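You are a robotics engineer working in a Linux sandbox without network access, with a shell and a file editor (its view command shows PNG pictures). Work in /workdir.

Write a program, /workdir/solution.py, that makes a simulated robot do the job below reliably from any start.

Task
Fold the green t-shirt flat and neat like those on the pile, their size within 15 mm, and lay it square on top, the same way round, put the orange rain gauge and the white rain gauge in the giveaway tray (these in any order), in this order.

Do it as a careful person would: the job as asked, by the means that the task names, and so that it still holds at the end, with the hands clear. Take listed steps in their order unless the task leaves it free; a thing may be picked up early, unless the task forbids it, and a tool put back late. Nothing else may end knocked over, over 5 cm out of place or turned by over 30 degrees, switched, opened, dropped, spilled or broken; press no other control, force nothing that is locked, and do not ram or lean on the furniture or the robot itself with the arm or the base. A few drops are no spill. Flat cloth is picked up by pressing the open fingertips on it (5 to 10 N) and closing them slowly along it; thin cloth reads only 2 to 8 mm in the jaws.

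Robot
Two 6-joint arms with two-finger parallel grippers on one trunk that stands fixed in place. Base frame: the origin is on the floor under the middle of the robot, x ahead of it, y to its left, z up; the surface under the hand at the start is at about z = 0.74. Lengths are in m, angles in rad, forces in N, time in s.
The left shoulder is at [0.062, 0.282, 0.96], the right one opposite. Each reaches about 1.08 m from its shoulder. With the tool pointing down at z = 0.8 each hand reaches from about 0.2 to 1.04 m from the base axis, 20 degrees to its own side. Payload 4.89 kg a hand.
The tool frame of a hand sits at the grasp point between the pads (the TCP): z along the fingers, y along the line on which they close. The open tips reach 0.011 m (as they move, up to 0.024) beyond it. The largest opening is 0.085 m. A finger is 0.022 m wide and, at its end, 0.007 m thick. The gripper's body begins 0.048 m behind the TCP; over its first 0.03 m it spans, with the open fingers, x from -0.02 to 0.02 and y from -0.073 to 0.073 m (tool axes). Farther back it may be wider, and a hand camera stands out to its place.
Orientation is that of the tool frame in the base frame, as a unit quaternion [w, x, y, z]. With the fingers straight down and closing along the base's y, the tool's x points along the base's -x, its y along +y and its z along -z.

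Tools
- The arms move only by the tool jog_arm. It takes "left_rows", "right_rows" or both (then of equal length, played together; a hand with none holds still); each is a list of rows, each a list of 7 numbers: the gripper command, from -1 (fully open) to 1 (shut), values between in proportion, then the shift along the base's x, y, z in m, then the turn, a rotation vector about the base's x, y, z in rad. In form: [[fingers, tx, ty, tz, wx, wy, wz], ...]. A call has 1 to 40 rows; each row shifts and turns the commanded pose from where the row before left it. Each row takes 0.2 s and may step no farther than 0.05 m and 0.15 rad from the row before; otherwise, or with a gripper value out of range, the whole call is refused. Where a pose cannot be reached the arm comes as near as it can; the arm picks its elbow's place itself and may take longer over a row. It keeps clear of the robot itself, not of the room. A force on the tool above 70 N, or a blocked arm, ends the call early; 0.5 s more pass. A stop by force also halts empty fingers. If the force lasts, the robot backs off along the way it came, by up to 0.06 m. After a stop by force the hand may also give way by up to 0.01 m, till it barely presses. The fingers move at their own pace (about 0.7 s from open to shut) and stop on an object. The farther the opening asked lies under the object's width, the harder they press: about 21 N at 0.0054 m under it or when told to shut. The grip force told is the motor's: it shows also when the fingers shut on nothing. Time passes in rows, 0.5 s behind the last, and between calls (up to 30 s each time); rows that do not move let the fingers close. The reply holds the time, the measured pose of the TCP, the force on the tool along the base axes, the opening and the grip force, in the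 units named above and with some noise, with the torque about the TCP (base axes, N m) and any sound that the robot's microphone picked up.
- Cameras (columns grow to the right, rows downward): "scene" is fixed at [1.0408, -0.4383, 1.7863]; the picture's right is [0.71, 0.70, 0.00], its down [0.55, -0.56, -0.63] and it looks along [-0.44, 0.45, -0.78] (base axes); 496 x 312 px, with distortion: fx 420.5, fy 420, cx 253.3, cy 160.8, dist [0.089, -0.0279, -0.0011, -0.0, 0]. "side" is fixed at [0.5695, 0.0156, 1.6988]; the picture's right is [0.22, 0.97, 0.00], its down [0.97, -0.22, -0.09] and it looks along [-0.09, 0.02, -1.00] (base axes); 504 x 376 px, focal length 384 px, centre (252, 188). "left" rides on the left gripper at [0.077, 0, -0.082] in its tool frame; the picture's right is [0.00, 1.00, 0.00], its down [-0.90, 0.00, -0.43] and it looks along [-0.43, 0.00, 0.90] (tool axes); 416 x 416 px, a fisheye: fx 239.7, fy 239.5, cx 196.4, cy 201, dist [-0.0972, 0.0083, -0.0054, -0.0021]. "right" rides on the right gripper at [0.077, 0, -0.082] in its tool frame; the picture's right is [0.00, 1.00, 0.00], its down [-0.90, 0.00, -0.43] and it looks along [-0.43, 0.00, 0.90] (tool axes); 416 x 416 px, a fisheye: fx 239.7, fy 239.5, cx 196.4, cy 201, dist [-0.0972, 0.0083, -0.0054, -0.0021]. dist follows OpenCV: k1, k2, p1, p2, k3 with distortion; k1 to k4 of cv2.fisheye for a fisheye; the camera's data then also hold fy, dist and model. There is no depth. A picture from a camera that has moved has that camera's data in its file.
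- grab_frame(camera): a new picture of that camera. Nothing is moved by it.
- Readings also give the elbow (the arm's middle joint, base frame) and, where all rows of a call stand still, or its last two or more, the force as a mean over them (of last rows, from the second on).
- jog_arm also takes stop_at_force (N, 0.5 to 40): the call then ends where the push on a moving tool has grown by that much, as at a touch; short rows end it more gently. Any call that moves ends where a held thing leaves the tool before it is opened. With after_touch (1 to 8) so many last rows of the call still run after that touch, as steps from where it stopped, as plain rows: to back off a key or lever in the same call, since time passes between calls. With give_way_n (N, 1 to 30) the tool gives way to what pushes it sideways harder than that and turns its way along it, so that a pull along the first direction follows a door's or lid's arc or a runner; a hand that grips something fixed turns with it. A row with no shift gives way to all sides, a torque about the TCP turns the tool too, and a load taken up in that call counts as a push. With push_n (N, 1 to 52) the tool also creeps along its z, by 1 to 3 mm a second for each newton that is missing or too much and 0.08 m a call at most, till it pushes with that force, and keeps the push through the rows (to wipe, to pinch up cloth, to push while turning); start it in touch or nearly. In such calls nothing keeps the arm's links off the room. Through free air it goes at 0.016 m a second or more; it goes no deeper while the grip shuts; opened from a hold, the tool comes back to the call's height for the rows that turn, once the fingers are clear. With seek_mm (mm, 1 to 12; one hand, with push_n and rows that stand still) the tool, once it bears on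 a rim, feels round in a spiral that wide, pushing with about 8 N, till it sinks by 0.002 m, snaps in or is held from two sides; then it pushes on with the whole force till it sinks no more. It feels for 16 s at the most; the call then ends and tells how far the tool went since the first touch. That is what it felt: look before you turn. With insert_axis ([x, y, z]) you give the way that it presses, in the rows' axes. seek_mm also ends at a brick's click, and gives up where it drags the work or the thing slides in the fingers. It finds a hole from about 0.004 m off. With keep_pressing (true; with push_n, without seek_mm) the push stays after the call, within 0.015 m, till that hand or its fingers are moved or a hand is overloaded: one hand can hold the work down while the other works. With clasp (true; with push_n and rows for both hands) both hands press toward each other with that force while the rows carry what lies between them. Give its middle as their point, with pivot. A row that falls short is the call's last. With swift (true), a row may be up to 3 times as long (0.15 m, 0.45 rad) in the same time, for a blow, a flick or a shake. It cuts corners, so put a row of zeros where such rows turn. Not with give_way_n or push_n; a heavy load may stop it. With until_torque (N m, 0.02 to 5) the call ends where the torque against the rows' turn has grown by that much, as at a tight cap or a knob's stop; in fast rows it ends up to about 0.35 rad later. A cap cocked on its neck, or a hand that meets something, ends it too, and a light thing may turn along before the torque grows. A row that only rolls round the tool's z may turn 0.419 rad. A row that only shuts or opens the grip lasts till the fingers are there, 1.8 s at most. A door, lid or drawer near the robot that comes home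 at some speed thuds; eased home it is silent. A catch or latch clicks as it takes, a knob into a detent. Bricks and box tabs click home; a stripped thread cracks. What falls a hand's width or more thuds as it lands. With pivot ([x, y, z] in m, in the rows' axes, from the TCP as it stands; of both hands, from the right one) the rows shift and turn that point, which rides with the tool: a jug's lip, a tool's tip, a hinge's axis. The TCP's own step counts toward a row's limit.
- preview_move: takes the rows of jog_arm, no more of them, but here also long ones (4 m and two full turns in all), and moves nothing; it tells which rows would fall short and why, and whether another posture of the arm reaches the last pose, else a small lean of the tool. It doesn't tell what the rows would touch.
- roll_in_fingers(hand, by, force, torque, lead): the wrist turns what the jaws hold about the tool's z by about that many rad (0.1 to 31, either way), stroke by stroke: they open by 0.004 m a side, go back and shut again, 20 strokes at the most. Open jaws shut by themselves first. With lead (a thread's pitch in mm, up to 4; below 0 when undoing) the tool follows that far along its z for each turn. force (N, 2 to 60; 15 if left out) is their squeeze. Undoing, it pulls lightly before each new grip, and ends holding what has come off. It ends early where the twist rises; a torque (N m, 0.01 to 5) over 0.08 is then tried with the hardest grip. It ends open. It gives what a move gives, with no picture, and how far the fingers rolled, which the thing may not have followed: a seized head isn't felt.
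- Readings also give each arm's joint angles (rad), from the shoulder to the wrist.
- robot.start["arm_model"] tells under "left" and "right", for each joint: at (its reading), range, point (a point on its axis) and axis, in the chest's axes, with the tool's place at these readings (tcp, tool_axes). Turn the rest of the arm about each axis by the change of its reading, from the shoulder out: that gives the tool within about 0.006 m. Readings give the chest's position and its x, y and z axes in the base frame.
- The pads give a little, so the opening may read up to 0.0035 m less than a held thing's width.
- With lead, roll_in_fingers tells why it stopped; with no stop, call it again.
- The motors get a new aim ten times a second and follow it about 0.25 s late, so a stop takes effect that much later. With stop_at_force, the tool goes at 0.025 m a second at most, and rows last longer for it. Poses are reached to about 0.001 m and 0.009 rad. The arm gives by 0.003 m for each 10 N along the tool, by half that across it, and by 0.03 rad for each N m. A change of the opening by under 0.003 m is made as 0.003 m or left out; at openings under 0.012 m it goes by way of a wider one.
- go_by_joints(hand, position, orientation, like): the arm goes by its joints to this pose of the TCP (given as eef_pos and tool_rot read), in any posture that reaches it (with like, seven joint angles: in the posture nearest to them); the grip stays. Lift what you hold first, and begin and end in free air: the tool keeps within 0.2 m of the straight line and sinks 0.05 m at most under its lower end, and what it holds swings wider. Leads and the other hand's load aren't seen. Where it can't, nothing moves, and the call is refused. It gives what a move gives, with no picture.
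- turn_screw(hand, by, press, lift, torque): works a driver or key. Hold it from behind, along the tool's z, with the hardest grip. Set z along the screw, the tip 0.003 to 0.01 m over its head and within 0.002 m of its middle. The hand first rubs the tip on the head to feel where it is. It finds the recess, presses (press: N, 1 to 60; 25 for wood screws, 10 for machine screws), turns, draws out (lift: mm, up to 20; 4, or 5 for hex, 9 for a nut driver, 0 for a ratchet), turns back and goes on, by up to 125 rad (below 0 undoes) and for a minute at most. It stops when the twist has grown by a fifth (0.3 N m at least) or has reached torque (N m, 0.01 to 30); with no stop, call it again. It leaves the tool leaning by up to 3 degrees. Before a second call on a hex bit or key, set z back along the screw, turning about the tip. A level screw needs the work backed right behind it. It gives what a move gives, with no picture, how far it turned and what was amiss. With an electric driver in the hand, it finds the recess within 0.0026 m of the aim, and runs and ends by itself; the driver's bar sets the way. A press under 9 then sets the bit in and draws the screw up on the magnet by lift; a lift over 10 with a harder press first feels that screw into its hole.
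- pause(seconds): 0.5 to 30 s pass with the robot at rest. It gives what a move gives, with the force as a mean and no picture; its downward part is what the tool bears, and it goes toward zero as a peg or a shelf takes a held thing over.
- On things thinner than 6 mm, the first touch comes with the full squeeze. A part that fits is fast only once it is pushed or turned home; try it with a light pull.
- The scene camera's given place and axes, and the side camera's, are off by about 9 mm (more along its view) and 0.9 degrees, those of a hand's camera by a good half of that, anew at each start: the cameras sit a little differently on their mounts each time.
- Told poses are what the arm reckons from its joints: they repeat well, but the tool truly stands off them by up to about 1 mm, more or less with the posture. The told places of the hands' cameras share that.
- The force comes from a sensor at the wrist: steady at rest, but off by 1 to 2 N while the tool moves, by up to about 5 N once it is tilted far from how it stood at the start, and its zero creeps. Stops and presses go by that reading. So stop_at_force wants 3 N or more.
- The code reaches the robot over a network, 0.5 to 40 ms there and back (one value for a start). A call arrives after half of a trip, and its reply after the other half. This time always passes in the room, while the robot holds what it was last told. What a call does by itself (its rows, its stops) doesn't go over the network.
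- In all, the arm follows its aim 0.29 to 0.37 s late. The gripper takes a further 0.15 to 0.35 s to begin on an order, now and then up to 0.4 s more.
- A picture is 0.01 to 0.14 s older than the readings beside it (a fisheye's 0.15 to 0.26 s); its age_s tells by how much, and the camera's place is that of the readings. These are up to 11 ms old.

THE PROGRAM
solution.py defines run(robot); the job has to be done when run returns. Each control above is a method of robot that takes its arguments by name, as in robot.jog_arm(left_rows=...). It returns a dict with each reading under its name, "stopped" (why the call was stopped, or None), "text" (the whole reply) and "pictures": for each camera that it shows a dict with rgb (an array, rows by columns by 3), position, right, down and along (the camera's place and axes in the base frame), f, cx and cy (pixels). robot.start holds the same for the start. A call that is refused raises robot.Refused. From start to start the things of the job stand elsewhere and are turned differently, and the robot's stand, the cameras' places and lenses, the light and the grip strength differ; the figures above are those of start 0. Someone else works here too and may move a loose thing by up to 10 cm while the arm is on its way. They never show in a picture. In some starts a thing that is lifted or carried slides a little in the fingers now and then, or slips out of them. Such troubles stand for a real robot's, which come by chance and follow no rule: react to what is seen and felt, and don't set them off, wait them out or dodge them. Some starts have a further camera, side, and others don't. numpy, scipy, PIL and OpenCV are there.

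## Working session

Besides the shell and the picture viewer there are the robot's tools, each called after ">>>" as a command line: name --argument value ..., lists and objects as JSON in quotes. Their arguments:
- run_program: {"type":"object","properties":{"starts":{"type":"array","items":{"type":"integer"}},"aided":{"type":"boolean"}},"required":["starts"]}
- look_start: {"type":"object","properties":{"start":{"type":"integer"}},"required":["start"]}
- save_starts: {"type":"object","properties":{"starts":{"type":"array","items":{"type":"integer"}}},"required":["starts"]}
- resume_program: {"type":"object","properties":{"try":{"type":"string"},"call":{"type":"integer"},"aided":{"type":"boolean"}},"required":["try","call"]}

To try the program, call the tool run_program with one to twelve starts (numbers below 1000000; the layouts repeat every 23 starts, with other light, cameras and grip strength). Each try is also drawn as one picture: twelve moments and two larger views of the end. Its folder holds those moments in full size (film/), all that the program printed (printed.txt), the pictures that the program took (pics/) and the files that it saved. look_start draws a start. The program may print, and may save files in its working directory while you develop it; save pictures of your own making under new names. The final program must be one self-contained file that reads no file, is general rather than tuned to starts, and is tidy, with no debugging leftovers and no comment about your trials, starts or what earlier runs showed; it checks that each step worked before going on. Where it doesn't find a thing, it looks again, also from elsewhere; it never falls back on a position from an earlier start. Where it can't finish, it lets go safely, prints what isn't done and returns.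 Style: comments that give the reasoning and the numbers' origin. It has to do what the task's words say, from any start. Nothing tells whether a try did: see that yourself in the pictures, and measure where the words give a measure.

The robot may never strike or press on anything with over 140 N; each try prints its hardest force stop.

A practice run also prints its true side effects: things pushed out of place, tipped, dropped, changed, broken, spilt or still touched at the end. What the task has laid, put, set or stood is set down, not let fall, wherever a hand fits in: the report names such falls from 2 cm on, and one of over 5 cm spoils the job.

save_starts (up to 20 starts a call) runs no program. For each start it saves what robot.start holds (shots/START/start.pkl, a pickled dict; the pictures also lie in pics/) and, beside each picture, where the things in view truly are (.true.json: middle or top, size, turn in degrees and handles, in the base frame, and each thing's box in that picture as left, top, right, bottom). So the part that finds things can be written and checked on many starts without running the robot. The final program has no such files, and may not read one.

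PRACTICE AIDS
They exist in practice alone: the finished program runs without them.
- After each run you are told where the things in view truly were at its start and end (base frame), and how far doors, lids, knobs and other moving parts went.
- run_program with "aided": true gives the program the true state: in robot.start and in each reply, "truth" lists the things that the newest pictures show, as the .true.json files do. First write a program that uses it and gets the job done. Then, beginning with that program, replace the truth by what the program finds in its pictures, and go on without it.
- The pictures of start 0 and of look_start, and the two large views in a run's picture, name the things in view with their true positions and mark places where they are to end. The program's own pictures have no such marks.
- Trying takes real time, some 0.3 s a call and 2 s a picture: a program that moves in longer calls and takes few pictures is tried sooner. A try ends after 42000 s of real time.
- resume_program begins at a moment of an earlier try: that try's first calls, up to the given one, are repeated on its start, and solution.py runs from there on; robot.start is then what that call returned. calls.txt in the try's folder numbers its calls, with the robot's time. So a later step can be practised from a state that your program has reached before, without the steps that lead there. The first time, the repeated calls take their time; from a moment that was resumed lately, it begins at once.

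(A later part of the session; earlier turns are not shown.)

```bash
cd /workdir && cat src/d_things.py src/e_pile.py
```

```text
# ---------------------------------------------------------------------------------------------------------
# The table

class Table:
    """The table's near edge and left end, and the part of it on which the shirt is worked."""

    def __init__(self, arms):
        self.arms = arms
        cams = self.overview(0.48, 1.25)
        # The table is brighter than the floor. The robot's own beam makes such an edge too, but nearer.
        xs = np.arange(0.14, 0.8, 0.003)
        jumps = sum(brightness_steps(cam, 1j * np.linspace(-0.5, 0.3, 81), 1, xs) for cam in cams)
        self.near = xs[(jumps == ndimage.maximum_filter1d(jumps, 9)) & (jumps > 0.5 * jumps.max())].max()
        self.cams = self.overview(self.near + 0.33, 1.2)
        ys, line = np.arange(0.3, 1.0, 0.003), self.near + np.linspace(0.03, 0.5, 48)
        jumps_left = sum(np.abs(brightness_steps(cam, line, 1j, ys)) for cam in (cams[0], self.cams[0]))
        self.left = ys[np.argmax(jumps_left)]
        if min(jumps.max(), jumps_left.max()) < 0.03:
            raise Setback("the table's edges are not to be seen")
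        self.far = self.near + 0.55  # boxes stand behind this
        # Things are set aside from this corner on; nearer than 0.25 they would be under the left arm's base.
        self.corner = complex(max(self.near, 0.25), self.left)

    def overview(self, x, z):
        self.arms.travel({h: leaned(h, complex(x, y), z) for h, y in zip(HANDS, (0.25, -0.45))}, STILL)
        return [self.arms.picture(h) for h in HANDS]

    def grid(self, right, left, step):
        return Grid(complex(self.near - 0.05, right), complex(self.far, left), step)

    def lookouts(self, hand, last):
        """Places to look from: where the thing was last seen, then others across that hand's side of the table."""
        ys = self.left - np.array([0.35, 0.6, 0.1]) if hand == "left" else (-0.55, -0.3, -0.8, -0.05)
        return [last] * (last is not None) + [complex(self.near + dx, y) for y in ys for dx in (0.2, 0.38)]

    def rest(self, hand):
        """Where a hand waits, out of the other one's way and view."""
        y = max(self.left - 0.15, 0.42) if hand == "left" else -0.45
        return pose(complex(np.clip(self.near + 0.2, 0.5, 0.75), y), 1.04)


# ---------------------------------------------------------------------------------------------------------
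# The gauges and the tray: the left hand's work

GAUGE_GRIP = TABLE + 0.08
# Places for a foot in the tray, from its middle: two that are clear of the walls and of each other, and the corners.
SLOTS = np.array([0.037, -0.037, 0.046 + 0.03j, 0.046 - 0.03j, -0.046 + 0.03j, -0.046 - 0.03j])


class Giveaways:
    def __init__(self, arms, table, cloth):
        self.arms, self.table, self.cloth = arms, table, cloth
        self.area = table.grid(table.left - 0.8, table.left + 0.03, 0.004)
        self.places = {colour: find_gauge(table.cams[0], colour, self.area.points) for colour in GAUGES}
        self.tray, self.home, self.load = find_tray(table.cams[0], self.area), None, {}

    def locate_gauge(self, colour):
        """Whatever is sighted from afar is confirmed from close by, or from the side if something stands before it."""
        for lookout in self.table.lookouts("left", self.places[colour]):
            place = lookout
            # From a little in front of the gauge its foot shows under the mouth.
            for offset in (-0.05, -0.05, 0.03 - 0.11j):
                seen = find_gauge(self.arms.view("left", place + offset, 1.0), colour, self.area.points)
                if seen and abs(seen - place) < 0.03:
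                    self.places[colour] = seen
                    return seen
                place = seen or place
                if place == lookout:
                    break
        raise Setback(f"the {colour} gauge is not to be seen standing")

    def locate_tray(self):
        for lookout in self.table.lookouts("left", self.tray and self.tray[0]):
            for _ in range(2):
                # Only from right above is the tray's outline that of its rim.
                cam = self.arms.view("left", lookout + 0.06, 1.02)
                tray = find_tray(cam, around(lookout, 0.3, 0.002))
                if tray is None:
                    break
                if abs(tray[0] - lookout) < 0.04:
                    self.tray, self.load = tray, tray_load(cam, *tray)
                    self.places.update({colour: points.mean() for colour, points in self.load.items()})
                    return tray
                lookout = tray[0]
        raise Setback("the tray is not to be seen")

    def calibrate(self):
        for colour in GAUGES * 2:
            def find(cam, near):
                return find_gauge(cam, colour, around(near, 0.03, 0.003).points)
            if self.arms.calibrate("left", self.locate_gauge(colour), TABLE + FOOT_TOP, find):
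                return
        raise Setback("the left camera could not be aligned")

    def others(self, moved):
        return [place for colour, place in self.places.items() if colour != moved and place]

    def obstacles(self, moved):
        """Points on everything but the thing that is moved; a gauge counts wide enough to keep the fingers off it."""
        points = [self.cloth] + [place + 0.035 * np.r_[0, turned(np.arange(0, 6.2, 0.4))] for place in self.others(moved)]
        if moved != "tray":
            points.append(self.area.points[inside(self.area.points, *self.tray, TRAY_SIZE)])
        return cKDTree(vec(np.concatenate(points)))

    def route(self, start, goals, obstacles, clearance):
        """The best way along the table to one of the goals, with one bend: (bend, goal)."""
        bends = self.area.points[::8, ::8].ravel()
        bends = bends[(bends.real > self.table.near + 0.05) & (bends.real < self.table.far - clearance)
                      & (bends.imag < self.table.left - 0.05) & (np.abs(bends - cx(BASE["left"])) < 0.92)]
        shares, best = np.linspace(0, 1, 25)[:, None], []
        for goal in goals:
            via = np.append(bends, (start + goal) / 2)
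            points = np.vstack([start + shares * (via - start), via + shares * (goal - via)])
            crowding = np.maximum(clearance - obstacles.query(vec(points))[0], 0)
            costs = np.abs(via - start) + np.abs(goal - via) + 100 * crowding.max(0) + 10 * crowding.sum(0)
            best.append((costs.min(), via[np.argmin(costs)], goal))
        return min(best, key=lambda route: route[0])[1:]

    def hand_room(self, p, moved):
        """The room between the hand in that pose and the gauges that stay."""
        tubes = [[*xyz(place, GAUGE_GRIP), 0.022] for place in self.others(moved)]
        return gap(limbs("left", p), np.array(tubes)) if tubes else 1.0

    def gauge_grip(self, colour, path, long_way):
        """Yaws at each point of a path, and the lean, with which the hand can carry a gauge along it. The lean is
        about the closing line and stays the same, so the pads lie along the tube and the gauge stays upright.
        In the tray the fingers close across it, since the other gauge is beside them along it."""
        options = []
        for first in np.arange(-1.6, 1.7, 0.4):
            for last in [first, 0] if long_way is None else [np.angle(long_way), np.angle(-long_way)]:
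                yaws = np.linspace(first, last, len(path))
                for lean in (0, 0.15, 0.3, 0.45):
                    poses = [pose(point, GAUGE_GRIP, yaw, lean * turned(yaw)) for point, yaw in zip(path, yaws)]
                    if all(reachable("left", shifted(p, dz=dz)) for p in poses for dz in (0, 0.07)):
                        across = min((abs(place - path[0] - side * 0.04j * turned(first))
                                      for place in self.others(colour) for side in (1, -1)), default=1)
                        options.append((abs(first) + abs(last) + 5 * lean + 100 * max(0.065 - across, 0), poses))
                        break
        if not options:
            raise Setback(f"the {colour} gauge is out of reach")
        return min(options, key=lambda option: option[0])[1]

    def carry_gauge(self, colour, goals, slot=None):
        """Carry a gauge just above the table, where a slip does no harm, to one of the goals; from there it is
        lifted over the tray's wall if it has a slot to go to."""
        arms, place = self.arms, self.locate_gauge(colour)
        for _ in range(4):
            path = [place, *self.route(place, goals, self.obstacles(colour), 0.036)] + [slot] * (slot is not None)
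            poses = self.gauge_grip(colour, path, slot and self.tray[1])
            over = shifted(poses[0], dz=0.07)
            arms.travel({"left": leaned("left", place, 0.96, over[3], cx(over[4:]))}, {"left": over}, STILL, left_grip=0.075)
            # A last look from close by, in case the gauge was moved meanwhile.
            seen = find_gauge(arms.picture("left"), colour, around(place, 0.15, 0.004).points) or self.locate_gauge(colour)
            place, moved = seen, abs(seen - place) > 0.005
            self.places[colour] = place
            if not moved:
                break
        if moved or arms.touches({"left": shifted(poses[0], place - path[0])}):
            raise Setback(f"the fingers did not get round the {colour} gauge")
        arms.move({"left_grip": 0})
        if not 0.03 < arms.width("left") < 0.05:
            raise Setback(f"the fingers missed the {colour} gauge")
        arms.holding.add("left")
        low = [{"left": shifted(p, dz=0.008)} for p in poses[:3]]
        high = [{"left": shifted(p, dz=TRAY_RIM - TABLE + 0.011)} for p in poses]
        self.places[colour] = None
        arms.move(*low, *(high[2:] if slot else ()), speed=0.2)
        arms.touches({"left": shifted(poses[-1], dz=-0.002)})
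        if arms.pose("left")[2] > GAUGE_GRIP + 0.032:
            arms.move(*high[::-1], speed=0.2)
            raise Setback(f"the {colour} gauge came down on the tray's wall")
        self.let_go()
        self.places[colour] = path[-1]

    def let_go(self):
        """Set down what is still held, open, and go up."""
        arms = self.arms
        if "left" in arms.holding and arms.width("left") > 0.03 and arms.pose("left")[2] > GAUGE_GRIP + 0.005:
            arms.touches({"left": shifted(arms.pose("left"), dz=GAUGE_GRIP - 0.002 - arms.pose("left")[2])})
        arms.holding.clear()
        arms.play({"left_grip": min(arms.width("left") + 0.033, MAX_OPENING)})
        arms.play({"left": arms.raised("left", max(0.95 - arms.pose("left")[2], 0))})

    def until(self, done, step, failure):
        """Repeat a step until a look shows that it is done."""
        for tries_left in range(7, -1, -1):
            try:
                if done():
                    return
                if tries_left:
                    step()
            except Setback as setback:
                print("Once more:", setback)
                self.let_go()
        raise Setback(failure)

    def slide_tray(self, goal, goal_way):
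        """Pinch a wall and slide the tray. Its home is where it is first taken from."""
        arms, (middle, way) = self.arms, self.tray
        turn = np.angle((goal_way / way) ** 2) / 2
        path = [middle, *self.route(middle, [goal], self.obstacles("tray"), 0.1)]
        options = []
        for wall in (TRAY_SIZE.real / 2 - 0.002) * np.array([1, -1, 0.81j, -0.81j]):
            for yaw in (np.angle(1j * wall * way), np.angle(-1j * wall * way)):
                poses = [pose(point + wall * way * turned(k * turn), TRAY_RIM - 0.002, yaw + k * turn)
                         for point, k in zip(path, (0, 1, 1))]
                if all(reachable("left", shifted(p, dz=dz)) for p in poses for dz in (0, 0.08)):
                    # Pulled by its leading wall, the tray follows without twisting in the fingers.
                    room = min(self.hand_room(p, "tray") for p in poses)
                    options.append((0.2 * abs(yaw) - direction(wall * way / (goal - middle)).real
                                    + 100 * max(0.025 - room, 0), poses))
        if not options:
            raise Setback("the tray is out of reach")
        poses = min(options, key=lambda option: option[0])[1]
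        arms.travel({"left": leaned("left", cx(poses[0]), 0.95, poses[0][3])}, {"left": shifted(poses[0], dz=0.04)},
                    left_grip=0.035)
        if arms.touches({"left": poses[0]}):
            raise Setback("the fingers did not get round the tray's wall")
        arms.holding.add("left")
        arms.move({"left_grip": 0})
        self.home = self.home or self.tray
        arms.move(*[{"left": shifted(p, dz=0.001)} for p in poses[1:]], {"left": poses[2]}, speed=0.2)
        self.tray = goal, goal_way
        self.let_go()

    def tray_at(self, goal, goal_way):
        middle, way = self.locate_tray()
        return abs(middle - goal) < 0.015 and abs(np.angle((way / goal_way) ** 2)) < 0.3

    def set_aside(self):
        """Gauges and tray go to the table's left end, the tray in the near corner."""
        self.calibrate()
        self.locate_tray()
        spots = self.table.corner - 0.045j + np.array([0.23, 0.305, 0.38])
        for colour in sorted(GAUGES, key=lambda colour: -self.locate_gauge(colour).imag):
            def free():
                return [s for s in spots if self.obstacles(colour).query(vec(s))[0] > 0.03][:1]
            self.until(lambda: np.abs(self.locate_gauge(colour) - spots).min() < 0.02,
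                       lambda: self.carry_gauge(colour, free()), f"the {colour} gauge could not be set aside")
        goal = self.table.corner + 0.085 - 0.065j, 1j ** round(np.angle(self.tray[1]) / (np.pi / 2))
        self.until(lambda: self.tray_at(*goal), lambda: self.slide_tray(*goal), "the tray could not be set aside")
        self.cloth = self.cloth[:0]

    def restore_tray(self):
        if self.home:
            for colour in GAUGES:
                with suppress(Setback):
                    self.locate_gauge(colour)
            self.until(lambda: self.tray_at(*self.home), lambda: self.slide_tray(*self.home),
                       "the tray is not back in its place")

    def put_in_tray(self, colour):
        """Into a free slot; of two, into the one that the other gauge will not have to pass."""
        middle, way = self.tray

        def worth(slot):
            room = min((np.abs(points - middle - way * slot).min() for points in self.load.values()), default=1)
            return min(room, 0.03), not slot.imag, sum(abs(middle + way * slot - place) for place in self.others(colour))
        slot = max(SLOTS, key=worth)
        # Before the tray's wall, with 14 mm to spare for the foot.
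        gates = middle + way * np.array([slot.real + 0.103j, slot.real - 0.103j, 0.118 * np.sign(slot.real)])
        self.carry_gauge(colour, gates[gates.real > self.table.near + 0.03], middle + way * slot)

    def fill_tray(self):
        """Each look into the tray tells what is still missing; after a setback the other gauge has its turn."""
        turns = cycle(GAUGES)

        def full():
            self.locate_tray()
            return len(self.load) == len(GAUGES)
        self.until(full, lambda: self.put_in_tray(next(colour for colour in turns if colour not in self.load)),
                   "not both gauges are in the tray")
# ---------------------------------------------------------------------------------------------------------
# The pile: the right hand's work

PILE_SIZE, PILE_TOP = 0.244 + 0.215j, TABLE + 0.062
# The drop on the pile's top shirt: its place and way in the pile's own axes, and its height.
PILE_MARK = -0.027 + 0.005j, turned(0.023), PILE_TOP - 0.007
ASKEW = 0.1  # the lowest shirt lies askew, so a pushed pile settles turned by this much against the fingers' line


class Pile:
    def __init__(self, arms, table):
        self.arms, self.table, self.mark, self.home = arms, table, PILE_MARK, None
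        # How far each side stands out beyond the pile's size; every push tells it better.
        self.slack = dict.fromkeys((1, -1, 1j, -1j), 0.005)
        self.search(table.cams[1])

        def find(cam, near):
            return (find_drop(cam, near, self.mark[2]) or [None])[0]
        if not any(arms.calibrate("right", self.locate(), self.mark[2], find) for _ in range(3)):
            raise Setback("the right camera could not be aligned")
        self.locate()

    def search(self, cam):
        """The pile is the green rectangle of its size round a drop."""
        grid = self.table.grid(-1.1, 0.1, 0.002)
        for lookout in self.table.lookouts("right", None):
            view = colours(cam, grid.points, self.mark[2])
            cloth = ndimage.binary_fill_holes(green(view))
            for drop in sorted(drops(grid, view), key=lambda drop: drop[0].imag):
                self.place_by(drop)
                if cloth[inside(grid.points, self.middle, self.way, 0.9 * PILE_SIZE)].mean() > 0.85:
                    return
            cam = self.arms.view("right", lookout, 1.2)
        raise Setback("the pile is not to be seen")

    def place_by(self, drop):
        self.way = drop[1] / self.mark[1]
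        self.middle = drop[0] - self.way * self.mark[0]

    def picture(self):
        return self.arms.view("right", self.middle + 0.04, 1.06)

    def locate(self):
        """Find the pile from right above; returns the place of its drop."""
        for _ in range(3):
            cam, guess = self.picture(), self.middle + self.way * self.mark[0]
            drop = find_drop(cam, guess, self.mark[2])
            if drop is None:
                self.search(cam)
                continue
            self.place_by(drop)
            if abs(drop[0] - guess) < 0.04:
                return drop[0]
        raise Setback("the pile is not to be seen")

    def hides(self, cam, points):
        """Which points of the table lie behind the pile in a picture."""
        eye, height = cx(cam["position"]), cam["position"][2] - TABLE
        return np.any([inside(points + (eye - points) * rise / height, self.middle, self.way, PILE_SIZE + 0.04 + 0.04j)
                       for rise in (0, 0.03, 0.06)], 0)

    def slide(self, goal, goal_way):
        """Two open fingers, pressed on top, draw and turn the pile; it keeps its shape."""
        arms = self.arms
        turn = goal_way / self.way
        press = pose(self.middle - 0.03, PILE_TOP + 0.004)
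        arms.travel({"right": leaned("right", cx(press), 0.92)}, {"right": shifted(press, dz=0.015)},
                    {"right": press, "speed": 0.04}, right_grip=MAX_OPENING)
        arms.play({"right": pose(goal - 0.03 * turn, press[2], np.angle(turn))}, speed=0.1, push_n=14)
        arms.move({"right": arms.raised("right", 0.1)})
        self.middle, self.way = goal, goal_way
        self.locate()

    def plan_push(self, middle, way, face):
        """A push toward home in one of the pile's own four directions: the poses from above down to the pile,
        along the arc, and back up, and where the pile then lies. None if that way is no use or out of reach."""
        home, home_way = self.home
        error, twist = (home - middle) / way / face, np.angle(home_way / way)
        length = abs(error) if abs(np.angle(error)) < 0.6 else error.real
        if length < 0.01:
            return None
        # A long push stops short, so that a second one can correct it.
        length -= 0.05 * (length > 0.15)
        # Two fingers 0.09 apart steer the pile round no tighter bend than 0.4 m, and 0.2 rad sideways.
        turn = np.clip(twist, -length / 0.4, length / 0.4)
        drift = np.clip(np.angle(error) - turn / 2, -0.2, 0.2)
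        count = int(np.ceil(length / 0.03))
        normals = way * face * turned(turn * np.arange(count + 1) / count)
        path = middle + np.r_[0, np.cumsum(normals[1:] + normals[:-1]) / 2 * turned(drift) * length / count]
        half = (PILE_SIZE.imag if face.imag else PILE_SIZE.real) / 2 + self.slack[face]
        yaws = np.unwrap(np.angle(normals * turned(ASKEW)))
        # The fingers lean, so that the hand stays off the shirt on top. Far out they also cant, one above the other.
        for lean in (0.4, 0.3, 0.3 + 0.15j, 0.3 - 0.15j, 0.3 + 0.3j, 0.3 - 0.3j):
            poses = [advanced(pose(point - half * n, TABLE + 0.012 + 0.046 * abs(lean.imag), yaw, lean * turned(yaw)),
                              -OPEN_TIPS) for point, n, yaw in zip(path, normals, yaws)]
            before, after = shifted(poses[0], -0.035 * normals[0]), shifted(poses[-1], -0.03 * normals[-1])
            if all(reachable("right", p) for p in (before, *poses, after)):
                over = [leaned("right", cx(p), 0.93, p[3], cx(p[4:])) for p in (before, after)]
                steps = [{"right": p} for p in (over[0], before, *poses, after, over[1])]
                if in_reach(*steps):
                    return face, steps, path[-1], normals[-1] / face
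        return None

    def next_push(self, middle, way):
        error = (self.home[0] - middle) / way
        faces = sorted(self.slack, key=lambda face: -(error / face).real) if abs(error) > 0.016 else []
        return next(filter(None, (self.plan_push(middle, way, face) for face in faces)), None)

    def can_return(self, middle, way):
        for _ in range(4):
            middle, way = (self.next_push(middle, way) or (middle, way))[-2:]
        return abs(self.home[0] - middle) < 0.02 and abs(np.angle(self.home[1] / way)) < 0.2

    def push_home(self):
        """With the shirt on top the pile is pushed from the side, low down, by two open fingers."""
        if self.home is None:
            return
        self.locate()
        for _ in range(7):
            push = self.next_push(self.middle, self.way)
            if push is None:
                break
            face, steps, goal, _ = push
            self.arms.travel(*steps[:2])
            self.arms.play({**steps[2], "speed": 0.08}, *steps[3:-2], speed=0.15)
            self.arms.play(*steps[-2:])
            self.middle, self.way = push[-2:]
            self.locate()
            self.slack[face] = np.clip(self.slack[face] + ((self.middle - goal) / self.way / face).real, -0.015, 0.02)
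        if abs(self.home[0] - self.middle) > 0.04 or abs(np.angle(self.home[1] / self.way)) > 0.45:
            raise Setback("the pile is not back in its place")
```

```bash
cd /workdir && cat dev/dry.py; cat dev/hook.py; cat tmp/e7.py tmp/e8.py tmp/e6.py tmp/e1.py tmp/d1.py
```

```text
"""Dry run: a stand-in robot that only follows rows, and stubbed perception. Catches typos, unreachable poses and near misses."""
import sys,os,pickle,traceback,time,io
sys.path.insert(0,'/workdir/dev')
import numpy as np, cv2
from scipy.spatial.transform import Rotation as R
import prog as P
from prog import *
EDGE={0:(.4,.6),1:(.3,.5),2:(.55,.45),3:(.4,.5),4:(.4,.5),5:(.6,.55),6:(.25,.55),7:(.3,.5),8:(.2,.5),9:(.35,.55),10:(.2,.8),11:(.4,.6),12:(.45,.45),13:(.4,.6),14:(.25,.45),15:(.4,.6),16:(.25,.65),17:(.25,.45),18:(.25,.65),19:(.65,.45),20:(.6,.8),21:(.35,.55),22:(.55,.45)}
LAY=pickle.load(open('/workdir/dev/layouts.pkl','rb'))
def thing(T,name):
    t=[t for t in T if t['name']==name and 'centre' in t]
    return max(t,key=lambda t:t['centre'][2]) if t else None
HEAP=pickle.load(open('/workdir/dev/heap.pkl','rb'))
def where():
    return '>'.join('%s:%d'%(f.name,f.lineno) for f in traceback.extract_stack() if 'prog.py' in f.filename and f.name not in('run','attempt','fold','play','move','until','<lambda>','fold_onto_pile'))
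class Fake:
    class Refused(Exception): pass
    def __init__(s,S,opt):
        s.start=pickle.load(open(f'/workdir/shots/{S}/start.pkl','rb')); s.s=dict(s.start); T=LAY[S%23]; s.near,s.left=EDGE[S%23]; s.opt=opt
        c=lambda n:complex(*thing(T,n)['centre'][:2])
        s.g={k:c(k+' rain gauge') for k in GAUGES}; s.tray=[c('giveaway tray'),turned(np.radians(thing(T,'giveaway tray')['yaw']))]; s.tray0=list(s.tray)
        s.pile=[c('folded green t-shirt'),turned(np.radians(thing(T,'folded green t-shirt')['yaw']+90))]; s.pile0=list(s.pile); s.heap=c('green t-shirt'); s.hw=direction(complex(*thing(T,'green t-shirt')['neck'][:2])-s.heap)
        s.held=None; s.notes={}; s.calls=0; s.pics=0; s.stage='heap'; s.arms=None
    def note(s,k,v):
        if k not in s.notes or v<s.notes[k][0]: s.notes[k]=(round(float(v),3),where())
    def jog_arm(s,**k):
        s.s=dict(s.s); s.calls+=1; H=[h for h in HANDS if h+'_rows' in k]; n=len(k[H[0]+'_rows']); m=3 if k.get('swift') else 1
        assert 1<=n<=40
        for i in range(n):
            old={h:Arms.pose(type('o',(),{'state':s.s}),h) for h in HANDS}
            for h in H:
                row=k[h+'_rows'][i]; p=np.array(s.s[h+'_eef_pos']); w,x,y,z=s.s[h+'_tool_rot']; r=R.from_quat([x,y,z,w])
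                assert np.linalg.norm(row[1:4])<=0.05*m and np.linalg.norm(row[4:])<=0.15*m,(row,where())
                p=p+row[1:4]; r=R.from_rotvec(row[4:])*r; x,y,z,w=r.as_quat(); s.s[h+'_eef_pos']=p.tolist(); s.s[h+'_tool_rot']=[w,x,y,z]
                q=Arms.pose(type('o',(),{'state':s.s}),h); f=posture(h,q)
                if f is None: s.note('unreach',-1)
                else:
                    j=f[0]; o=s.s[h+'_joint angles']; s.s[h+'_joint angles']=[j[0],j[1],0,*j[2:]]
                    lim=min((j-JOINT_LOW).min(),(JOINT_HIGH-j).min())
                    if lim<0: s.note('limit',lim)
                    if abs(j[5]-o[6])>2: s.note('rollover',-1)
                wd=(1-row[0])/2*0.085
                if h=='left':
                    if wd>0.02: s.held=None
                    elif s.held is None and q[2]<0.84:
                        for c in GAUGES:
                            if abs(s.g[c]-cx(q))<0.01: s.held=c
                        if q[2]>0.774 and q[2]<0.782 and inside(cx(q),*s.tray,TRAY_SIZE+0.01+0.01j): s.held='tray'
                    if s.held in GAUGES: s.g[s.held]=cx(q); wd=0.04
                    if s.held=='tray': t=turned(q[3]-old[h][3]); s.tray=[cx(q)+(s.tray[0]-cx(old[h]))*t,s.tray[1]*t]
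                if h=='right' and k.get('push_n'): t=turned(q[3]-old[h][3]); s.pile=[cx(q)+(s.pile[0]-cx(old[h]))*t,s.pile[1]*t]
                s.s[h+'_grip_width']=max(0.005,wd)
            now={h:Arms.pose(type('o',(),{'state':s.s}),h) for h in HANDS}
            if all(posture(h,now[h]) for h in HANDS):
                L={h:limbs(h,now[h]) for h in HANDS}; g=gap(L['left'],L['right'])
                if g<0.025: s.note('gap',g)
                for h in H:
                    B=L[h]; w=where()
                    for c in GAUGES:
                        own=h=='left' and ('carry_gauge' in w or 'let_go' in w) and abs(s.g[c]-cx(now[h]))<0.02
                        g=gap(B,np.array([[*xyz(s.g[c],z),0.021] for z in(0.77,0.815)]))
                        if not own and g<0.012: s.note('gauge',g)
                    top=B[:,2]-B[:,3]
                    if not('slide_tray' in w or 'let_go' in w or 'carry_gauge' in w):
                        near=inside(cx(B),*s.tray,TRAY_SIZE+0.04+0.04j)
                        if near.any() and top[near].min()<0.785: s.note('tray',top[near].min()-0.78)
                    if not any(x in w for x in('push_home','slide:','lay_on_pile')):
                        near=inside(cx(B),*s.pile,PILE_SIZE+0.04+0.04j)
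                        if near.any() and top[near].min()<0.81: s.note('pile',top[near].min()-0.802)
                    if top[3:].min()<0.75: s.note('table',top[3:].min()-0.74)
                    box=(B[:,0]+B[:,3]>s.near+0.56)&(B[:,1]+B[:,3]>s.left-0.56)
                    if box.any() and top[box].min()<0.89: s.note('box',top[box].min())
                    if (B[:,1]+B[:,3]).max()>s.left+0.2: s.note('wall',s.left+0.25-(B[:,1]+B[:,3]).max())
                if s.held in GAUGES:
                    o=[v for c,v in s.g.items() if c!=s.held][0]
                    if abs(o-s.g[s.held])<0.056: s.note('gg',abs(o-s.g[s.held])-0.048)
                    if now['left'][2]<GAUGE_GRIP+0.04 and inside(s.g[s.held],*s.tray,TRAY_SIZE+0.05+0.05j) and not inside(s.g[s.held],*s.tray,TRAY_SIZE-0.06-0.06j): s.note('g-tray',-1)
                if s.held=='tray':
                    for c in GAUGES:
                        if inside(s.g[c],*s.tray,TRAY_SIZE+0.052+0.052j): s.note('tray-g',-1)
                    if s.stage=='heap' and inside(s.heap+0.13*turned(np.arange(20)),*s.tray,TRAY_SIZE).any(): s.note('tray-heap',-1)
        s.s['clock']+=0.2*n+0.5; s.s['stopped']=None
        return s.s
    def grab_frame(s,camera):
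        s.pics+=1; return {'pictures':{camera:dict(position=np.zeros(3),right=np.eye(3)[0],down=np.eye(3)[1],along=np.eye(3)[2])}}
ORIG={k:getattr(Shirt,k) for k in dir(Shirt) if not k.startswith('__')}; CAL=Arms.calibrate; REL=Setback.__init__
def go(S,**opt):
    f=Fake(S,opt); log=[]
    def tinit(t,arms):
        t.arms=arms; f.arms=arms; t.overview(0.48,1.25); t.near,t.left=f.near+opt.get('dn',0),f.left+opt.get('dl',0); t.cams=t.overview(t.near+0.33,1.2); t.far=t.near+0.55; t.corner=complex(max(t.near,0.25),t.left)
    Table.__init__=tinit
    P.tray_load=lambda cam,m,w:{c:g+0.024*turned(np.arange(20)) for c,g in f.g.items() if inside(g,m,w,TRAY_SIZE)}
    P.find_gauge=lambda cam,c,places:f.g[c] if np.abs(places-f.g[c]).min()<0.01 else None
    P.find_tray=lambda cam,grid:tuple(f.tray)
    def search(p,cam): p.middle,p.way=f.pile; f.P=p
    Pile.search=search; Pile.hides=None
    def fd(cam,near,z):
        p=f.P
        if 'push_home' in where(): f.pile=[p.middle,p.way]
        return f.pile[0]+f.pile[1]*p.mark[0],f.pile[1]*p.mark[1]
    P.find_drop=fd
    def cal(a,hand,point,z,find):
        n=f.pics; CAL(a,hand,point,z,lambda c,p:None); n=f.pics-n
        if n<7: f.note('cal'+hand,n)
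        return point if n>=5 else None
    Arms.calibrate=cal
    def tips(): return [cx(advanced(f.arms.pose(h),TIPS)) for h in HANDS]
    clip=lambda t,lo,hi:PATTERN.real.clip(-t,0)+1j*PATTERN.imag.clip(lo,hi)
    def release(sh,*a,**k):
        w=where(); l,r=tips()
        if 'shake_out' in w and not a and 'put_down' not in w:
            way=turned(np.angle(r-l)-np.angle(mirrored(SLEEVE_TIP-HEM_CORNER,-1)))*turned(opt.get('skew',0)); f.stage='flat'; f.at=(l+r)/2-way*np.conj(SLEEVE_TIP+HEM_CORNER)/2+0.012j*way,way
            if opt.pop('hem',0): f.stage='hem'
        if 'lay_by_hem' in w: way=direction(f.last-(l+r)/2); f.stage='flat'; f.at=(l+r)/2+0.46*way,way
        if 'fold_half' in w: way=direction(l-r)/1j; f.stage='half'; f.at=(l+r)/2+0.235*way,way
        if 'put_down' in w: f.stage='heap'; f.heap=(l if a[0]==['left'] else r)+0.15j
        if 'lay_on_pile' in w and 'put_down' not in w: f.stage='done'
        ORIG['release'](sh,*a,**k)
    Shirt.release=release
    def dd(sh,hold,start,*a,**k): f.last=start; ORIG['drag_down'](sh,hold,start,*a,**k)
    Shirt.drag_down=dd
    def shape(sh,cam):
        L=None; fr=sys._getframe(1)
        if fr.f_code.co_name=='lay_by_diagonal':
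            if 'start' not in fr.f_locals: Z=sh.spot+np.array([0,-0.3j+0.08,-0.3j-0.1])+opt.get('tail',0)
            else: Z=sh.spot-0.085-0.14j+clip(1,-1,0.15)*np.exp(-2.7j)
        elif f.stage in('heap','done'): Z=f.heap+HEAP*f.hw
        elif f.stage in('flat','hem'): o,w=f.at; Z=o+w*PATTERN; L=(o+w*LETTERING,w) if f.stage=='flat' else None
        else: o,w=f.at; Z=o+w*clip(0.24,-1,1); L=o+w*LETTERING,w
        g=sh.grid; im=np.full((*g.points.shape,3),128,'u1'); cv2.fillPoly(im,[np.moveaxis(g.index(Z),0,-1)[:,::-1].astype('i4')],(100,160,40))
        s=Shape(g,im.astype('f4'),im[...,0]==100); s.shows_print=not(fr.f_code.co_name=='lay_by_diagonal' and 'start' in fr.f_locals and opt.pop('again',0)); s.lettering=lambda:L
        if opt.get('v'): print(f.stage,np.round(getattr(f,'at',0),2),np.round(s.middle,2),np.round(tips(),2),file=sys.stderr)
        return s
    Shirt.shape=shape
    def flaw(sh):
        sh.arms.travel({'left':sh.table.rest('left')}); sh.pile.picture(); sh.pile.mark=(-0.023+0j,1,0.82); log.append('pile %.2f %.2f %.2f -> %.2f %.2f %.2f'%(*vec(f.pile0[0]),np.angle(f.pile0[1]),*vec(f.pile[0]),np.angle(f.pile[1])))
        return 'test' if opt.pop('flaw',0) else None
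    Shirt.flaw=flaw
    def sb(e,*a): log.append('SETBACK %s @%s'%(a[0],where())); REL(e,*a)
    Setback.__init__=sb
    out=io.StringIO(); so=sys.stdout; sys.stdout=out; t=time.time()
    try: run(f)
    except Exception: log.append(traceback.format_exc()[-700:])
    sys.stdout=so
    ok=all(inside(f.g[c],*f.tray,TRAY_SIZE-0.06-0.06j) for c in GAUGES) and abs(f.tray[0]-f.tray0[0])<0.02 and abs(f.pile[0]-f.pile0[0])<0.02 and f.stage=='done'
    print(S,f.near,'OK' if ok else 'FAIL','t=%d calls=%d pics=%d cpu=%d'%(f.s['clock'],f.calls,f.pics,time.time()-t),'end %.3f %.2f'%(abs(f.pile[0]-f.pile0[0]),np.angle(f.pile[1]/f.pile0[1])),*log[:4],sep=' | ')
    for k,v in f.notes.items(): print('      ',k,*v)
    return f
if __name__=='__main__':
    opt=dict((a.split('=')[0],eval(a.split('=')[1])) for a in sys.argv[1:] if '=' in a)
    for S in [int(x) for x in sys.argv[1:] if '=' not in x] or range(23): go(S,**opt)
"""Development wrapper: logs what the program does and sees, beside the truth."""
import sys,os,pickle,traceback,time
import numpy as np, cv2
import prog as P
from prog import *
np.set_printoptions(precision=3,suppress=True,linewidth=220)
G=type('G',(),dict(truth=[],n=0,calls=0,arms=None,opt={},cam=None))
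def start_no(): return int(os.getcwd().split('start')[-1].split('_')[0])
def thing(name):
    t=[t for t in G.truth if t['name']==name and 'centre' in t]
    return max(t,key=lambda t:t['centre'][2]) if t else None
def where():
    return '>'.join(f.name for f in traceback.extract_stack() if 'prog.py' in f.filename and f.name not in('run','attempt','fold','play','move','until','<lambda>','<genexpr>','fold_onto_pile'))
def save(tag,rgb):
    G.n+=1; cv2.imwrite('v%02d_%s.png'%(G.n,tag),np.clip(rgb,0,255).astype('u1')[:,:,::-1])
def c(z): return None if z is None else '%.3f%+.3fj'%(z.real,z.imag)
class Robot:
    def __init__(s,r): s.r=r; s.start=r.start; s.Refused=r.Refused; G.truth=r.start.get('truth',[])
    def jog_arm(s,**k):
        t=time.time(); r=s.r.jog_arm(**k); G.calls+=1
        print('  jog#%d t=%.1f'%(G.calls,r['clock']),where(),'L',np.array(r['left_eef_pos']),'%.4f'%r['left_grip_width'],'R',np.array(r['right_eef_pos']),'%.4f'%r['right_grip_width'],'F %.0f %.0f'%(np.linalg.norm(r['left_wrist_force']),np.linalg.norm(r['right_wrist_force'])),('STOP '+r['stopped'][:150]) if r['stopped'] else '', 'SOUND '+r['text'][r['text'].find('sound')-20:][:80].replace('\n',' ') if 'sound' in r['text'] else '')
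        return r
    def grab_frame(s,camera):
        r=s.r.grab_frame(camera=camera); G.calls+=1; G.truth=r.get('truth',[]); return r
def wrap_(cls,name):
    def deco(f):
        o=getattr(cls,name); setattr(cls,name,lambda s,*a,**k:f(o,s,*a,**k))
    return deco
def draw(s,t):
    v=np.clip(s.view,0,255).astype('u1').copy(); px=lambda z:tuple(int(k) for k in s.grid.index(z)[::-1])
    for z in s.line[::4]: v[px(z)[::-1]]=(255,255,0)
    m=s.lettering()
    if m: cv2.line(v,px(m[0]),px(m[0]+0.12*m[1]),(255,0,255),1)
    if t and 'own_corners' in t:
        for q,n in zip(t['own_corners']+[t['neck']],'ABDCN'): q=px(complex(*q[:2])); cv2.putText(v,n,q,0,0.45,(255,0,0),1); cv2.circle(v,q,2,(255,0,0),-1)
    return v,px
def shirt_truth(tag):
    t=thing('green t-shirt')
    if t: print('SHIRT',tag,'open',t.get('lies_open'),'own',t.get('own_corners'),'neck',t['neck'],'top',t['top_z'])
    return t
@wrap_(Arms,'picture')
def _(o,a,h): G.arms=a; G.cam=o(a,h); return G.cam
@wrap_(Arms,'calibrate')
def _(o,a,h,*x): r=o(a,h,*x); print('CAL',h,c(r),a.mount[h]*1000); return r
@wrap_(Table,'__init__')
def _(o,t,a): o(t,a); G.table=t; print('TABLE',t.near,t.left)
@wrap_(Setback,'__init__')
def _(o,e,*a): print('SETBACK',a,where()); o(e,*a)
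@wrap_(Giveaways,'locate_gauge')
def _(o,g,col):
    try: r=o(g,col)
    except Setback: pickle.dump((G.cam,G.truth),open('g%03d.pkl'%G.calls,'wb')); raise
    t=thing(col+' rain gauge'); print('GAUGE',col,c(r),'err',t and c(r-complex(*t['centre'][:2])),t and t['tilt']); return r
@wrap_(Giveaways,'locate_tray')
def _(o,g):
    r=o(g); t=thing('giveaway tray'); print('TRAY',{k:len(v)*4 for k,v in g.load.items()},c(r[0]),'%.2f'%np.angle(r[1]),'err',t and (c(r[0]-complex(*t['centre'][:2])),'%.3f'%(np.angle((r[1]/turned(np.radians(t['yaw'])))**2)/2))); return r
@wrap_(Pile,'locate')
def _(o,p):
    r=o(p); t=thing('folded green t-shirt'); print('PILE',c(p.middle),'%.3f'%np.angle(p.way),'err',t and (c(p.middle-complex(*t['centre'][:2])),'%.3f'%np.angle(p.way/turned(np.radians(t['yaw']+90)))),'home',p.home and (c(p.home[0]),'%.3f'%np.angle(p.home[1]))); return r
@wrap_(Pile,'slide')
def _(o,p,g,w): print('SLIDE to',c(g),'%.2f'%np.angle(w)); o(p,g,w)
@wrap_(Shirt,'shape')
def _(o,sh,cam):
    tag=where().replace('>look','').split('>')[-1] or 'first'; t=shirt_truth(tag); G.shirt=sh
    try: s=o(sh,cam)
    except Setback: save('none',colours(cam,sh.grid.points,TABLE)); raise
    save(tag,draw(s,t)[0]); pickle.dump((cam,t,sh.grid,(sh.pile.middle,sh.pile.way)),open('c%02d_%s.pkl'%(G.n,tag),'wb')); return s
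@wrap_(Shirt,'halved')
def _(o,sh,s):
    r=o(sh,s); m=s.lettering()
    if m:
        fold,out,bow=s.edge(m[0],-m[1],0.11)
        if abs(fold-m[0])<0.1: print('HALF ok' if r else 'HALF no','below %.3f bow %.4f skew %.3f'%(abs(fold-m[0]),bow,np.angle(-out/m[1])),np.array([s.reach(fold+1j*out*a,-out) for a in(-0.1,-0.058,0.058,0.1)]))
    return r
@wrap_(Shirt,'look')
def _(o,sh,*a):
    if G.arms.state['clock']>G.opt.get('clock',1e9): raise TimeoutError
    return o(sh,*a)
def oblique(a,mid,u,z=0.9,ks=(1,1j,-1j,-1)):
    V=[]; K=[]
    for k in ks:
        n=u*k; out=outward('right',mid); p=pose(mid-0.19*n,z,out+wrap(np.angle(n)-out),0.5*n)
        if reachable('right',p) and reachable('right',shifted(p,dz=0.1)):
            a.move({'right':a.raised('right',0.05)},{'right':shifted(p,dz=0.1)},{'right':p},STILL,speed=0.5,swift=True); K.append(a.picture('right')); V.append(K[-1]['rgb'][::-1,::-1][130:330,50:380])
    if V: save('oblique',np.vstack(V)); pickle.dump((K,mid,u),open('o%02d.pkl'%G.n,'wb'))
    a.move({'right':a.raised('right',0.12)})
def result(pile,tag):
    t=thing('green t-shirt'); p=thing('folded green t-shirt'); g=around(pile.middle,0.19,0.001); v=colours(G.cam,g.points,0.822)
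    m,u=(complex(*p['centre'][:2]),turned(np.radians(p['yaw']+90))) if p else (pile.middle,pile.way)
    s=Shape(g,v,blobs(cloth_mask(v),1)[0]); v,px=draw(s,t)
    for q in m+u*np.array([-.122-.1075j,.122-.1075j,.122+.1075j,-.122+.1075j]): cv2.circle(v,px(q),2,(0,0,255),-1)
    if t and 'corners' in t:
        K=(cx(np.array(t['corners']))-m)/u; print('RESULT',tag,'corners',np.round(K,3),'sides',np.round(np.abs(K-np.roll(K,1)),3),'own',np.round((cx(np.array(t['own_corners']+[t['neck']]))-m)/u,3),'top',t['top_z'],'pile seen',bool(p))
    L=(s.line-m)/u; k=s.lettering(); print('OUTLINE x %.3f %.3f y %.3f %.3f'%(L.real.min(),L.real.max(),L.imag.min(),L.imag.max()),'letters',k and (c((k[0]-m)/u),'%.3f'%np.angle(k[1]/u)),'mark',c(pile.mark[0]))
    save(tag,v); pickle.dump((G.cam,t,p,(pile.middle,pile.way)),open('c%02d_%s.pkl'%(G.n,tag),'wb'))
@wrap_(Shirt,'flaw')
def _(o,sh):
    r=o(sh); print('FLAW',r); result(sh.pile,'laid')
    if G.opt.get('oblique',1): oblique(sh.arms,sh.pile.middle,sh.pile.way)
    return r if G.opt.get('retry') else None
@wrap_(Pile,'push_home')
def _(o,p):
    try: o(p)
    finally:
        if p.mark is not PILE_MARK: result(p,'home')
def go(robot,f=None,**opt):
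    G.opt=opt; sys.stdout=open('log.txt','w',buffering=1)
    try: (f or run)(Robot(robot))
    except Exception: print('CRASH',traceback.format_exc())
import sys,glob,pickle,re,collections; sys.path[:0]=['/workdir/dev']
from prog import *
np.set_printoptions(precision=2,suppress=True,linewidth=200)
D=sum((pickle.load(open(f,'rb')) for f in sorted(glob.glob('runs/023_*/prev.pkl'))),[])
def first(t):
    m=re.findall(r'(left|right) hand would fall short: [^(]*\(row (\d+): ([^;]*)',t)
    return min(((int(r)-1,h,w) for h,r,w in m),default=None)
if __name__=='__main__':
    C=collections.Counter((tag[:4],(first(t) or (0,0,t[:40]))[2][:90],(first(t) or (9,))[0]<2) for tag,p,g,t in D)
    for k,v in C.most_common(): print(v,k)
    R=[]
    for tag,p,g,t in D:
        f=first(t)
        if tag[:4]=='beam' and f and 'joint' not in f[2]:
            h=tag[5:]; q=p[f[0]][h]
            if q[3]==0 and not q[4:].any(): R.append((q[2],round(q[1]*SIDE[h],2),round(q[0],3)))
    for z in sorted(set(r[0] for r in R)): print(z,[(float(r[1]),float(r[2])) for r in sorted(R) if r[0]==z])
import sys; sys.path[:0]=['/workdir/tmp']
from e7 import *
NAMES=['fing']*3+['palm']*3+['neck']*7+['cam']+['w2']*5+['w1']*5+['fore']*12
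def upper(h,p):
    j,(e,w,_)=posture(h,p); off=-SIDE[h]*0.138*xyz(1j*turned(-SIDE[h]*j[0]),0)
    return np.c_[np.linspace(BASE[h]+off,e+off,12),np.full(12,0.06)]
def near(A,B):
    d=np.linalg.norm(A[:,None,:3]-B[:,:3],axis=-1)-A[:,None,3]-B[:,3]; i,j=np.unravel_index(d.argmin(),d.shape); return d[i,j],i,j
def beam(A):
    d=np.linalg.norm(np.maximum(np.abs(A[:,:3]-[0.03,0,0.77])-[0.12,0.52,0.03],0),axis=1)-A[:,3]; return d.min(),d.argmin(),0
col=lambda x,y,r,a,b:np.c_[np.linspace([x,y,a],[x,y,b],14),np.full(14,r)]
if __name__=='__main__':
  T=collections.defaultdict(list)
  for tag,p,g,t in D:
    f=first(t)
    if not f or 'meet' not in f[2] or f[0]<2: continue
    q=p[f[0]]
    if not all(posture(h,q[h]) for h in HANDS): continue
    L={h:limbs(h,q[h]) for h in HANDS}; c={}
    for h in HANDS:
        o=HANDS[h=='left']
        if 'body' in f[2]:
            c['beam',h]=beam(L[h]); c['base',h]=near(L[h][:24],col(*BASE[h][:2],0.06,0.8,0.96)); c['mast',h]=near(L[h],col(-0.03,0,0.03,0.8,1.5)); c['ownup',h]=near(L[h][:21],upper(h,q[h]))
        else:
            c['up',h]=near(L[h],upper(o,q[o])); c['obase',h]=near(L[h],col(*BASE[o][:2],0.06,0.8,0.96))
    if 'other' in f[2]: c['limbs','left']=near(L['left'],L['right'])
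    k=min(c,key=lambda k:c[k][0]); T[k[0],NAMES[c[k][1]],NAMES[c[k][2]] if k[0]=='limbs' else min(c[k][2],1) if 'up' in k[0] else ''].append(c[k][0])
  for k,v in sorted(T.items()): print(k,len(v),np.round(np.percentile(v,[0,25,50,75,100])*1e3))
import sys,glob,pickle,re; sys.path[:0]=['/workdir/dev','/workdir/tmp']
from e1 import *
for d in sorted(glob.glob('runs/022_*')):
    near,left=[float(x) for x in re.findall(r'TABLE (\S+) (\S+)',open(d+'/log.txt').read())[0]]
    for f in sorted(glob.glob(d+'/c*_lay_by_diagonal.pkl')):
        cam=pickle.load(open(f,'rb'))[0]
        S,t=shape(f); spot=S.grid.corner.imag-0.48
        if cam['position'][1]>spot: continue
        K=dict(zip('ABDCN',cx(np.array(t['own_corners']+[t['neck']]))))
        m,tip,_=S.sleeve_tip(); n=min(K,key=lambda k:abs(K[k]-tip))
        v=S.view; mask=ndimage.binary_fill_holes(green(v)); r=(v[...,2]+3)/(v[...,1]+3); 
        print(d[-2:],f.split('/')[-1][1:3],'print' if S.shows_print else '     ','%.1f%s'%(m*1e3,n if abs(K[n]-tip)<0.03 else '-'),'dy %.3f'%(tip.imag-spot+0.05),'b/g cloth %.2f'%np.median(r[green(v)]),'table %.2f'%np.median(r[~mask&(v.sum(-1)>0)]),'top',np.round(np.sort(r[mask])[[-30,-90,-300]],2))
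import sys,glob,pickle; sys.path[:0]=['/workdir/dev']
from prog import *
import prog as P
def shape(f):
    cam,t,grid,(m,w)=pickle.load(open(f,'rb'))
    p=Pile.__new__(Pile); p.middle,p.way=m,w
    sh=Shirt.__new__(Shirt); sh.grid=grid; sh.pile=p
    return sh.shape(cam),t
if __name__=='__main__':
  for s in (8,3,5,19,2):
    for f in sorted(glob.glob(f'runs/021_start{s}/c*_halve.pkl')+glob.glob(f'runs/021_start{s}/c*_shake_out.pkl')):
        S,t=shape(f)
        if not t or 'own_corners' not in t: continue
        K=dict(zip('ABDCN',cx(np.array(t['own_corners']+[t['neck']]))))
        out=[]
        for piece in ((-0.075,0.37),(0.03,0.36),(0.1,0.36)):
            P.SLEEVE_PIECE=piece
            for side in (1,-1):
                m,tip,_=S.sleeve_tip([side]); n=min(K,key=lambda k:abs(K[k]-tip))
                out.append('%4.1f%s'%(m*1e3,n if abs(K[n]-tip)<0.03 else '-'))
            out.append('|')
        print(s,f.split('/')[-1][1:-4].ljust(13),'print' if S.shows_print else '     ',' '.join(out),'hem %.1f'%(1e3*S.match(HEM_PIECE)[0]),'area %.3f'%S.area)
import sys; sys.path.insert(0,'/workdir/dev')
from dry import *
np.set_printoptions(precision=2,suppress=True,linewidth=200)
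key=sys.argv[1]; PL=Arms.play
def play(a,*steps,**k):
    w=where()
    if key in w:
        print(w,file=sys.stderr); now={h:a.pose(h) for h in HANDS}
        for s in steps:
            new={h:s.get(h,now[h]) for h in HANDS}
            if all(v is not None for v in new.values()): print('   ',new['left'],new['right'],'%.3f'%least_gap([now,new]),file=sys.stderr)
            else: print('   ',new,file=sys.stderr)
            now=new
    return PL(a,*steps,**k)
Arms.play=play
opt=dict((a.split('=')[0],eval(a.split('=')[1])) for a in sys.argv[2:] if '=' in a)
for S in [x for x in sys.argv[2:] if '=' not in x]: go(int(S),**opt)
```

```bash
cd /workdir && python tmp/e8.py; python tmp/e7.py | tail -20; cat tmp/sub.py tmp/cat.py; cat solution.py | head -80
```

```text
('base', 'cam', '') 1 [45. 45. 45. 45. 45.]
('base', 'fing', '') 1 [27. 27. 27. 27. 27.]
('beam', 'fing', '') 72 [-34. -12. -12.  20.  30.]
('beam', 'palm', '') 9 [19. 19. 21. 24. 27.]
('mast', 'fore', '') 4 [ 9. 30. 41. 47. 54.]
('ownup', 'cam', np.int64(0)) 14 [ 7. 16. 18. 23. 37.]
('ownup', 'fing', np.int64(0)) 14 [ 8. 36. 40. 67. 89.]
('ownup', 'fing', np.int64(1)) 3 [54. 64. 74. 75. 75.]
('ownup', 'palm', np.int64(0)) 15 [16. 30. 34. 36. 44.]
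('ownup', 'w2', np.int64(1)) 66 [18. 24. 25. 29. 33.]
('up', 'cam', np.int64(0)) 13 [11. 13. 16. 18. 21.]
('up', 'cam', 1) 30 [-23.   1.  12.  19.  31.]
('up', 'neck', np.int64(0)) 1 [16. 16. 16. 16. 16.]
('up', 'neck', 1) 3 [18. 26. 34. 47. 60.]
('up', 'palm', np.int64(0)) 5 [23. 24. 25. 29. 37.]
('up', 'palm', 1) 14 [-1. 24. 29. 35. 51.]
('up', 'w2', 1) 99 [-25.   9.  16.  21.  38.]
328 ('arms', 'every row is in reach', False)
201 ('beam', "the arm would meet the robot's body", False)
160 ('beam', 'every row is in reach', False)
100 ('arms', 'the arm would meet the other arm', False)
65 ('beam', 'the arm would meet the other arm', False)
12 ('arms', "the arm would meet the robot's body", True)
5 ('beam', "the arm can't take that pose from this posture", False)
5 ('beam', 'joint 3 at its end (1 is at the shoulder)', True)
4 ('beam', 'joint 6 at its end (1 is at the shoulder)', False)
0.765 [(-0.23, 0.22), (-0.09, 0.172), (-0.02, 0.172)]
0.78 [(-0.33, 0.276), (-0.26, 0.252), (-0.14, 0.172), (-0.1, 0.172), (0.06, 0.172), (0.1, 0.172), (0.29, 0.292), (0.51, 0.308), (0.54, 0.3)]
0.8 [(0.03, 0.172), (0.11, 0.172), (0.41, 0.316), (0.45, 0.316), (0.5, 0.308), (0.59, 0.252), (0.65, 0.172)]
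0.82 [(-0.19, 0.188), (0.42, 0.308)]
0.85 [(-0.33, 0.3), (-0.28, 0.3)]
0.88 [(-0.35, 0.292), (0.35, 0.26), (0.5, 0.244), (0.55, 0.22)]
0.92 [(-0.34, 0.292), (0.36, 0.252), (0.57, 0.204)]
1.0 [(-0.17, 0.188), (0.43, 0.268), (0.43, 0.268)]
1.1 [(0.39, 0.236), (0.46, 0.228), (0.53, 0.124)]
1.25 [(-0.15, 0.204), (0.51, 0.148)]
def sub(f,*pairs):
    s=open(f).read()
    for a,b in pairs:
        assert s.count(a)==1,(f,a,s.count(a)); s=s.replace(a,b)
    open(f,'w').write(s)
import glob,sys
def build(upto='z'):
    return '\n\n'.join(open(f).read() for f in sorted(glob.glob('/workdir/src/*.py')) if f.split('/')[-1][0]<=upto)
if __name__=='__main__': open('/workdir/dev/prog.py','w').write(build(*sys.argv[1:]))
import sys,pickle,os; sys.path.insert(0,'/workdir/dev')
from prog import *
def run(robot):
    S=int(os.getcwd().split('start')[-1]); rng=np.random.default_rng(S); a=Arms(robot); out=[]
    rest={h:pose(complex(0.55,0.55*SIDE[h]),1.04) for h in HANDS}
    def prev(poses,g,tag):
        rows={h:[] for h in HANDS}
        for h in HANDS:
            q=a.pose(h)
            for p in poses: p=p[h]; rows[h].append([1-2*g/0.085,*(p-q)[:3],*(rotation_of(p)*rotation_of(q).inv()).as_rotvec()]); q=p
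        try: r=robot.preview_move(left_rows=np.array(rows['left']).tolist(),right_rows=np.array(rows['right']).tolist())['text']
        except robot.Refused as e: r='REF '+str(e)
        out.append((tag,poses,g,r))
    for k in range(110):
        h=HANDS[k%2]; y=SIDE[h]*rng.uniform(-0.35,0.75); z=rng.choice([0.765,0.78,0.8,0.82,0.85,0.88,0.92,1.0,1.1,1.25]); yaw=rng.choice([0,0,0,0.8,-0.8,1.57,-1.57]); lean=rng.choice([0,0,-0.3,-0.5,0.2,0.3j,-0.3j])+0j
        poses=[{**rest,h:pose(complex(x,y),z,yaw,lean)} for x in np.arange(0.42,0.11,-0.008)]
        prev(poses,rng.choice([0.0,0.04]),'beam '+h)
    for k in range(110):
        x=rng.uniform(0.42,0.85); z=rng.choice([0.755,0.8,1.0,1.24]); s=rng.choice([1,1,1,-1]); span=rng.uniform(0.18,0.33); line=span*turned(np.pi/2-s*rng.uniform(1.1,1.75)); lean=rng.choice([0,0,-0.5j,0.17,0.34])+0j
        hold=Hold({h:pose(x+SIDE[h]*line/2,0.76,rng.choice([0,0,0,0.4,-0.4,1.57,-1.57])) for h in HANDS})
        poses=[hold.at(complex(x,s*y),line,z,lean=lean) for y in np.arange(-0.08,0.46,0.015)]
        n=next((i for i,p in enumerate(poses) if not in_reach(p)),len(poses)); poses=poses[:n]
        if n>3: prev([{h:shifted(p,0.2j*SIDE[h]) for h,p in poses[0].items()}]+poses,0.004,'arms')
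    pickle.dump(out,open('prev.pkl','wb'))
```

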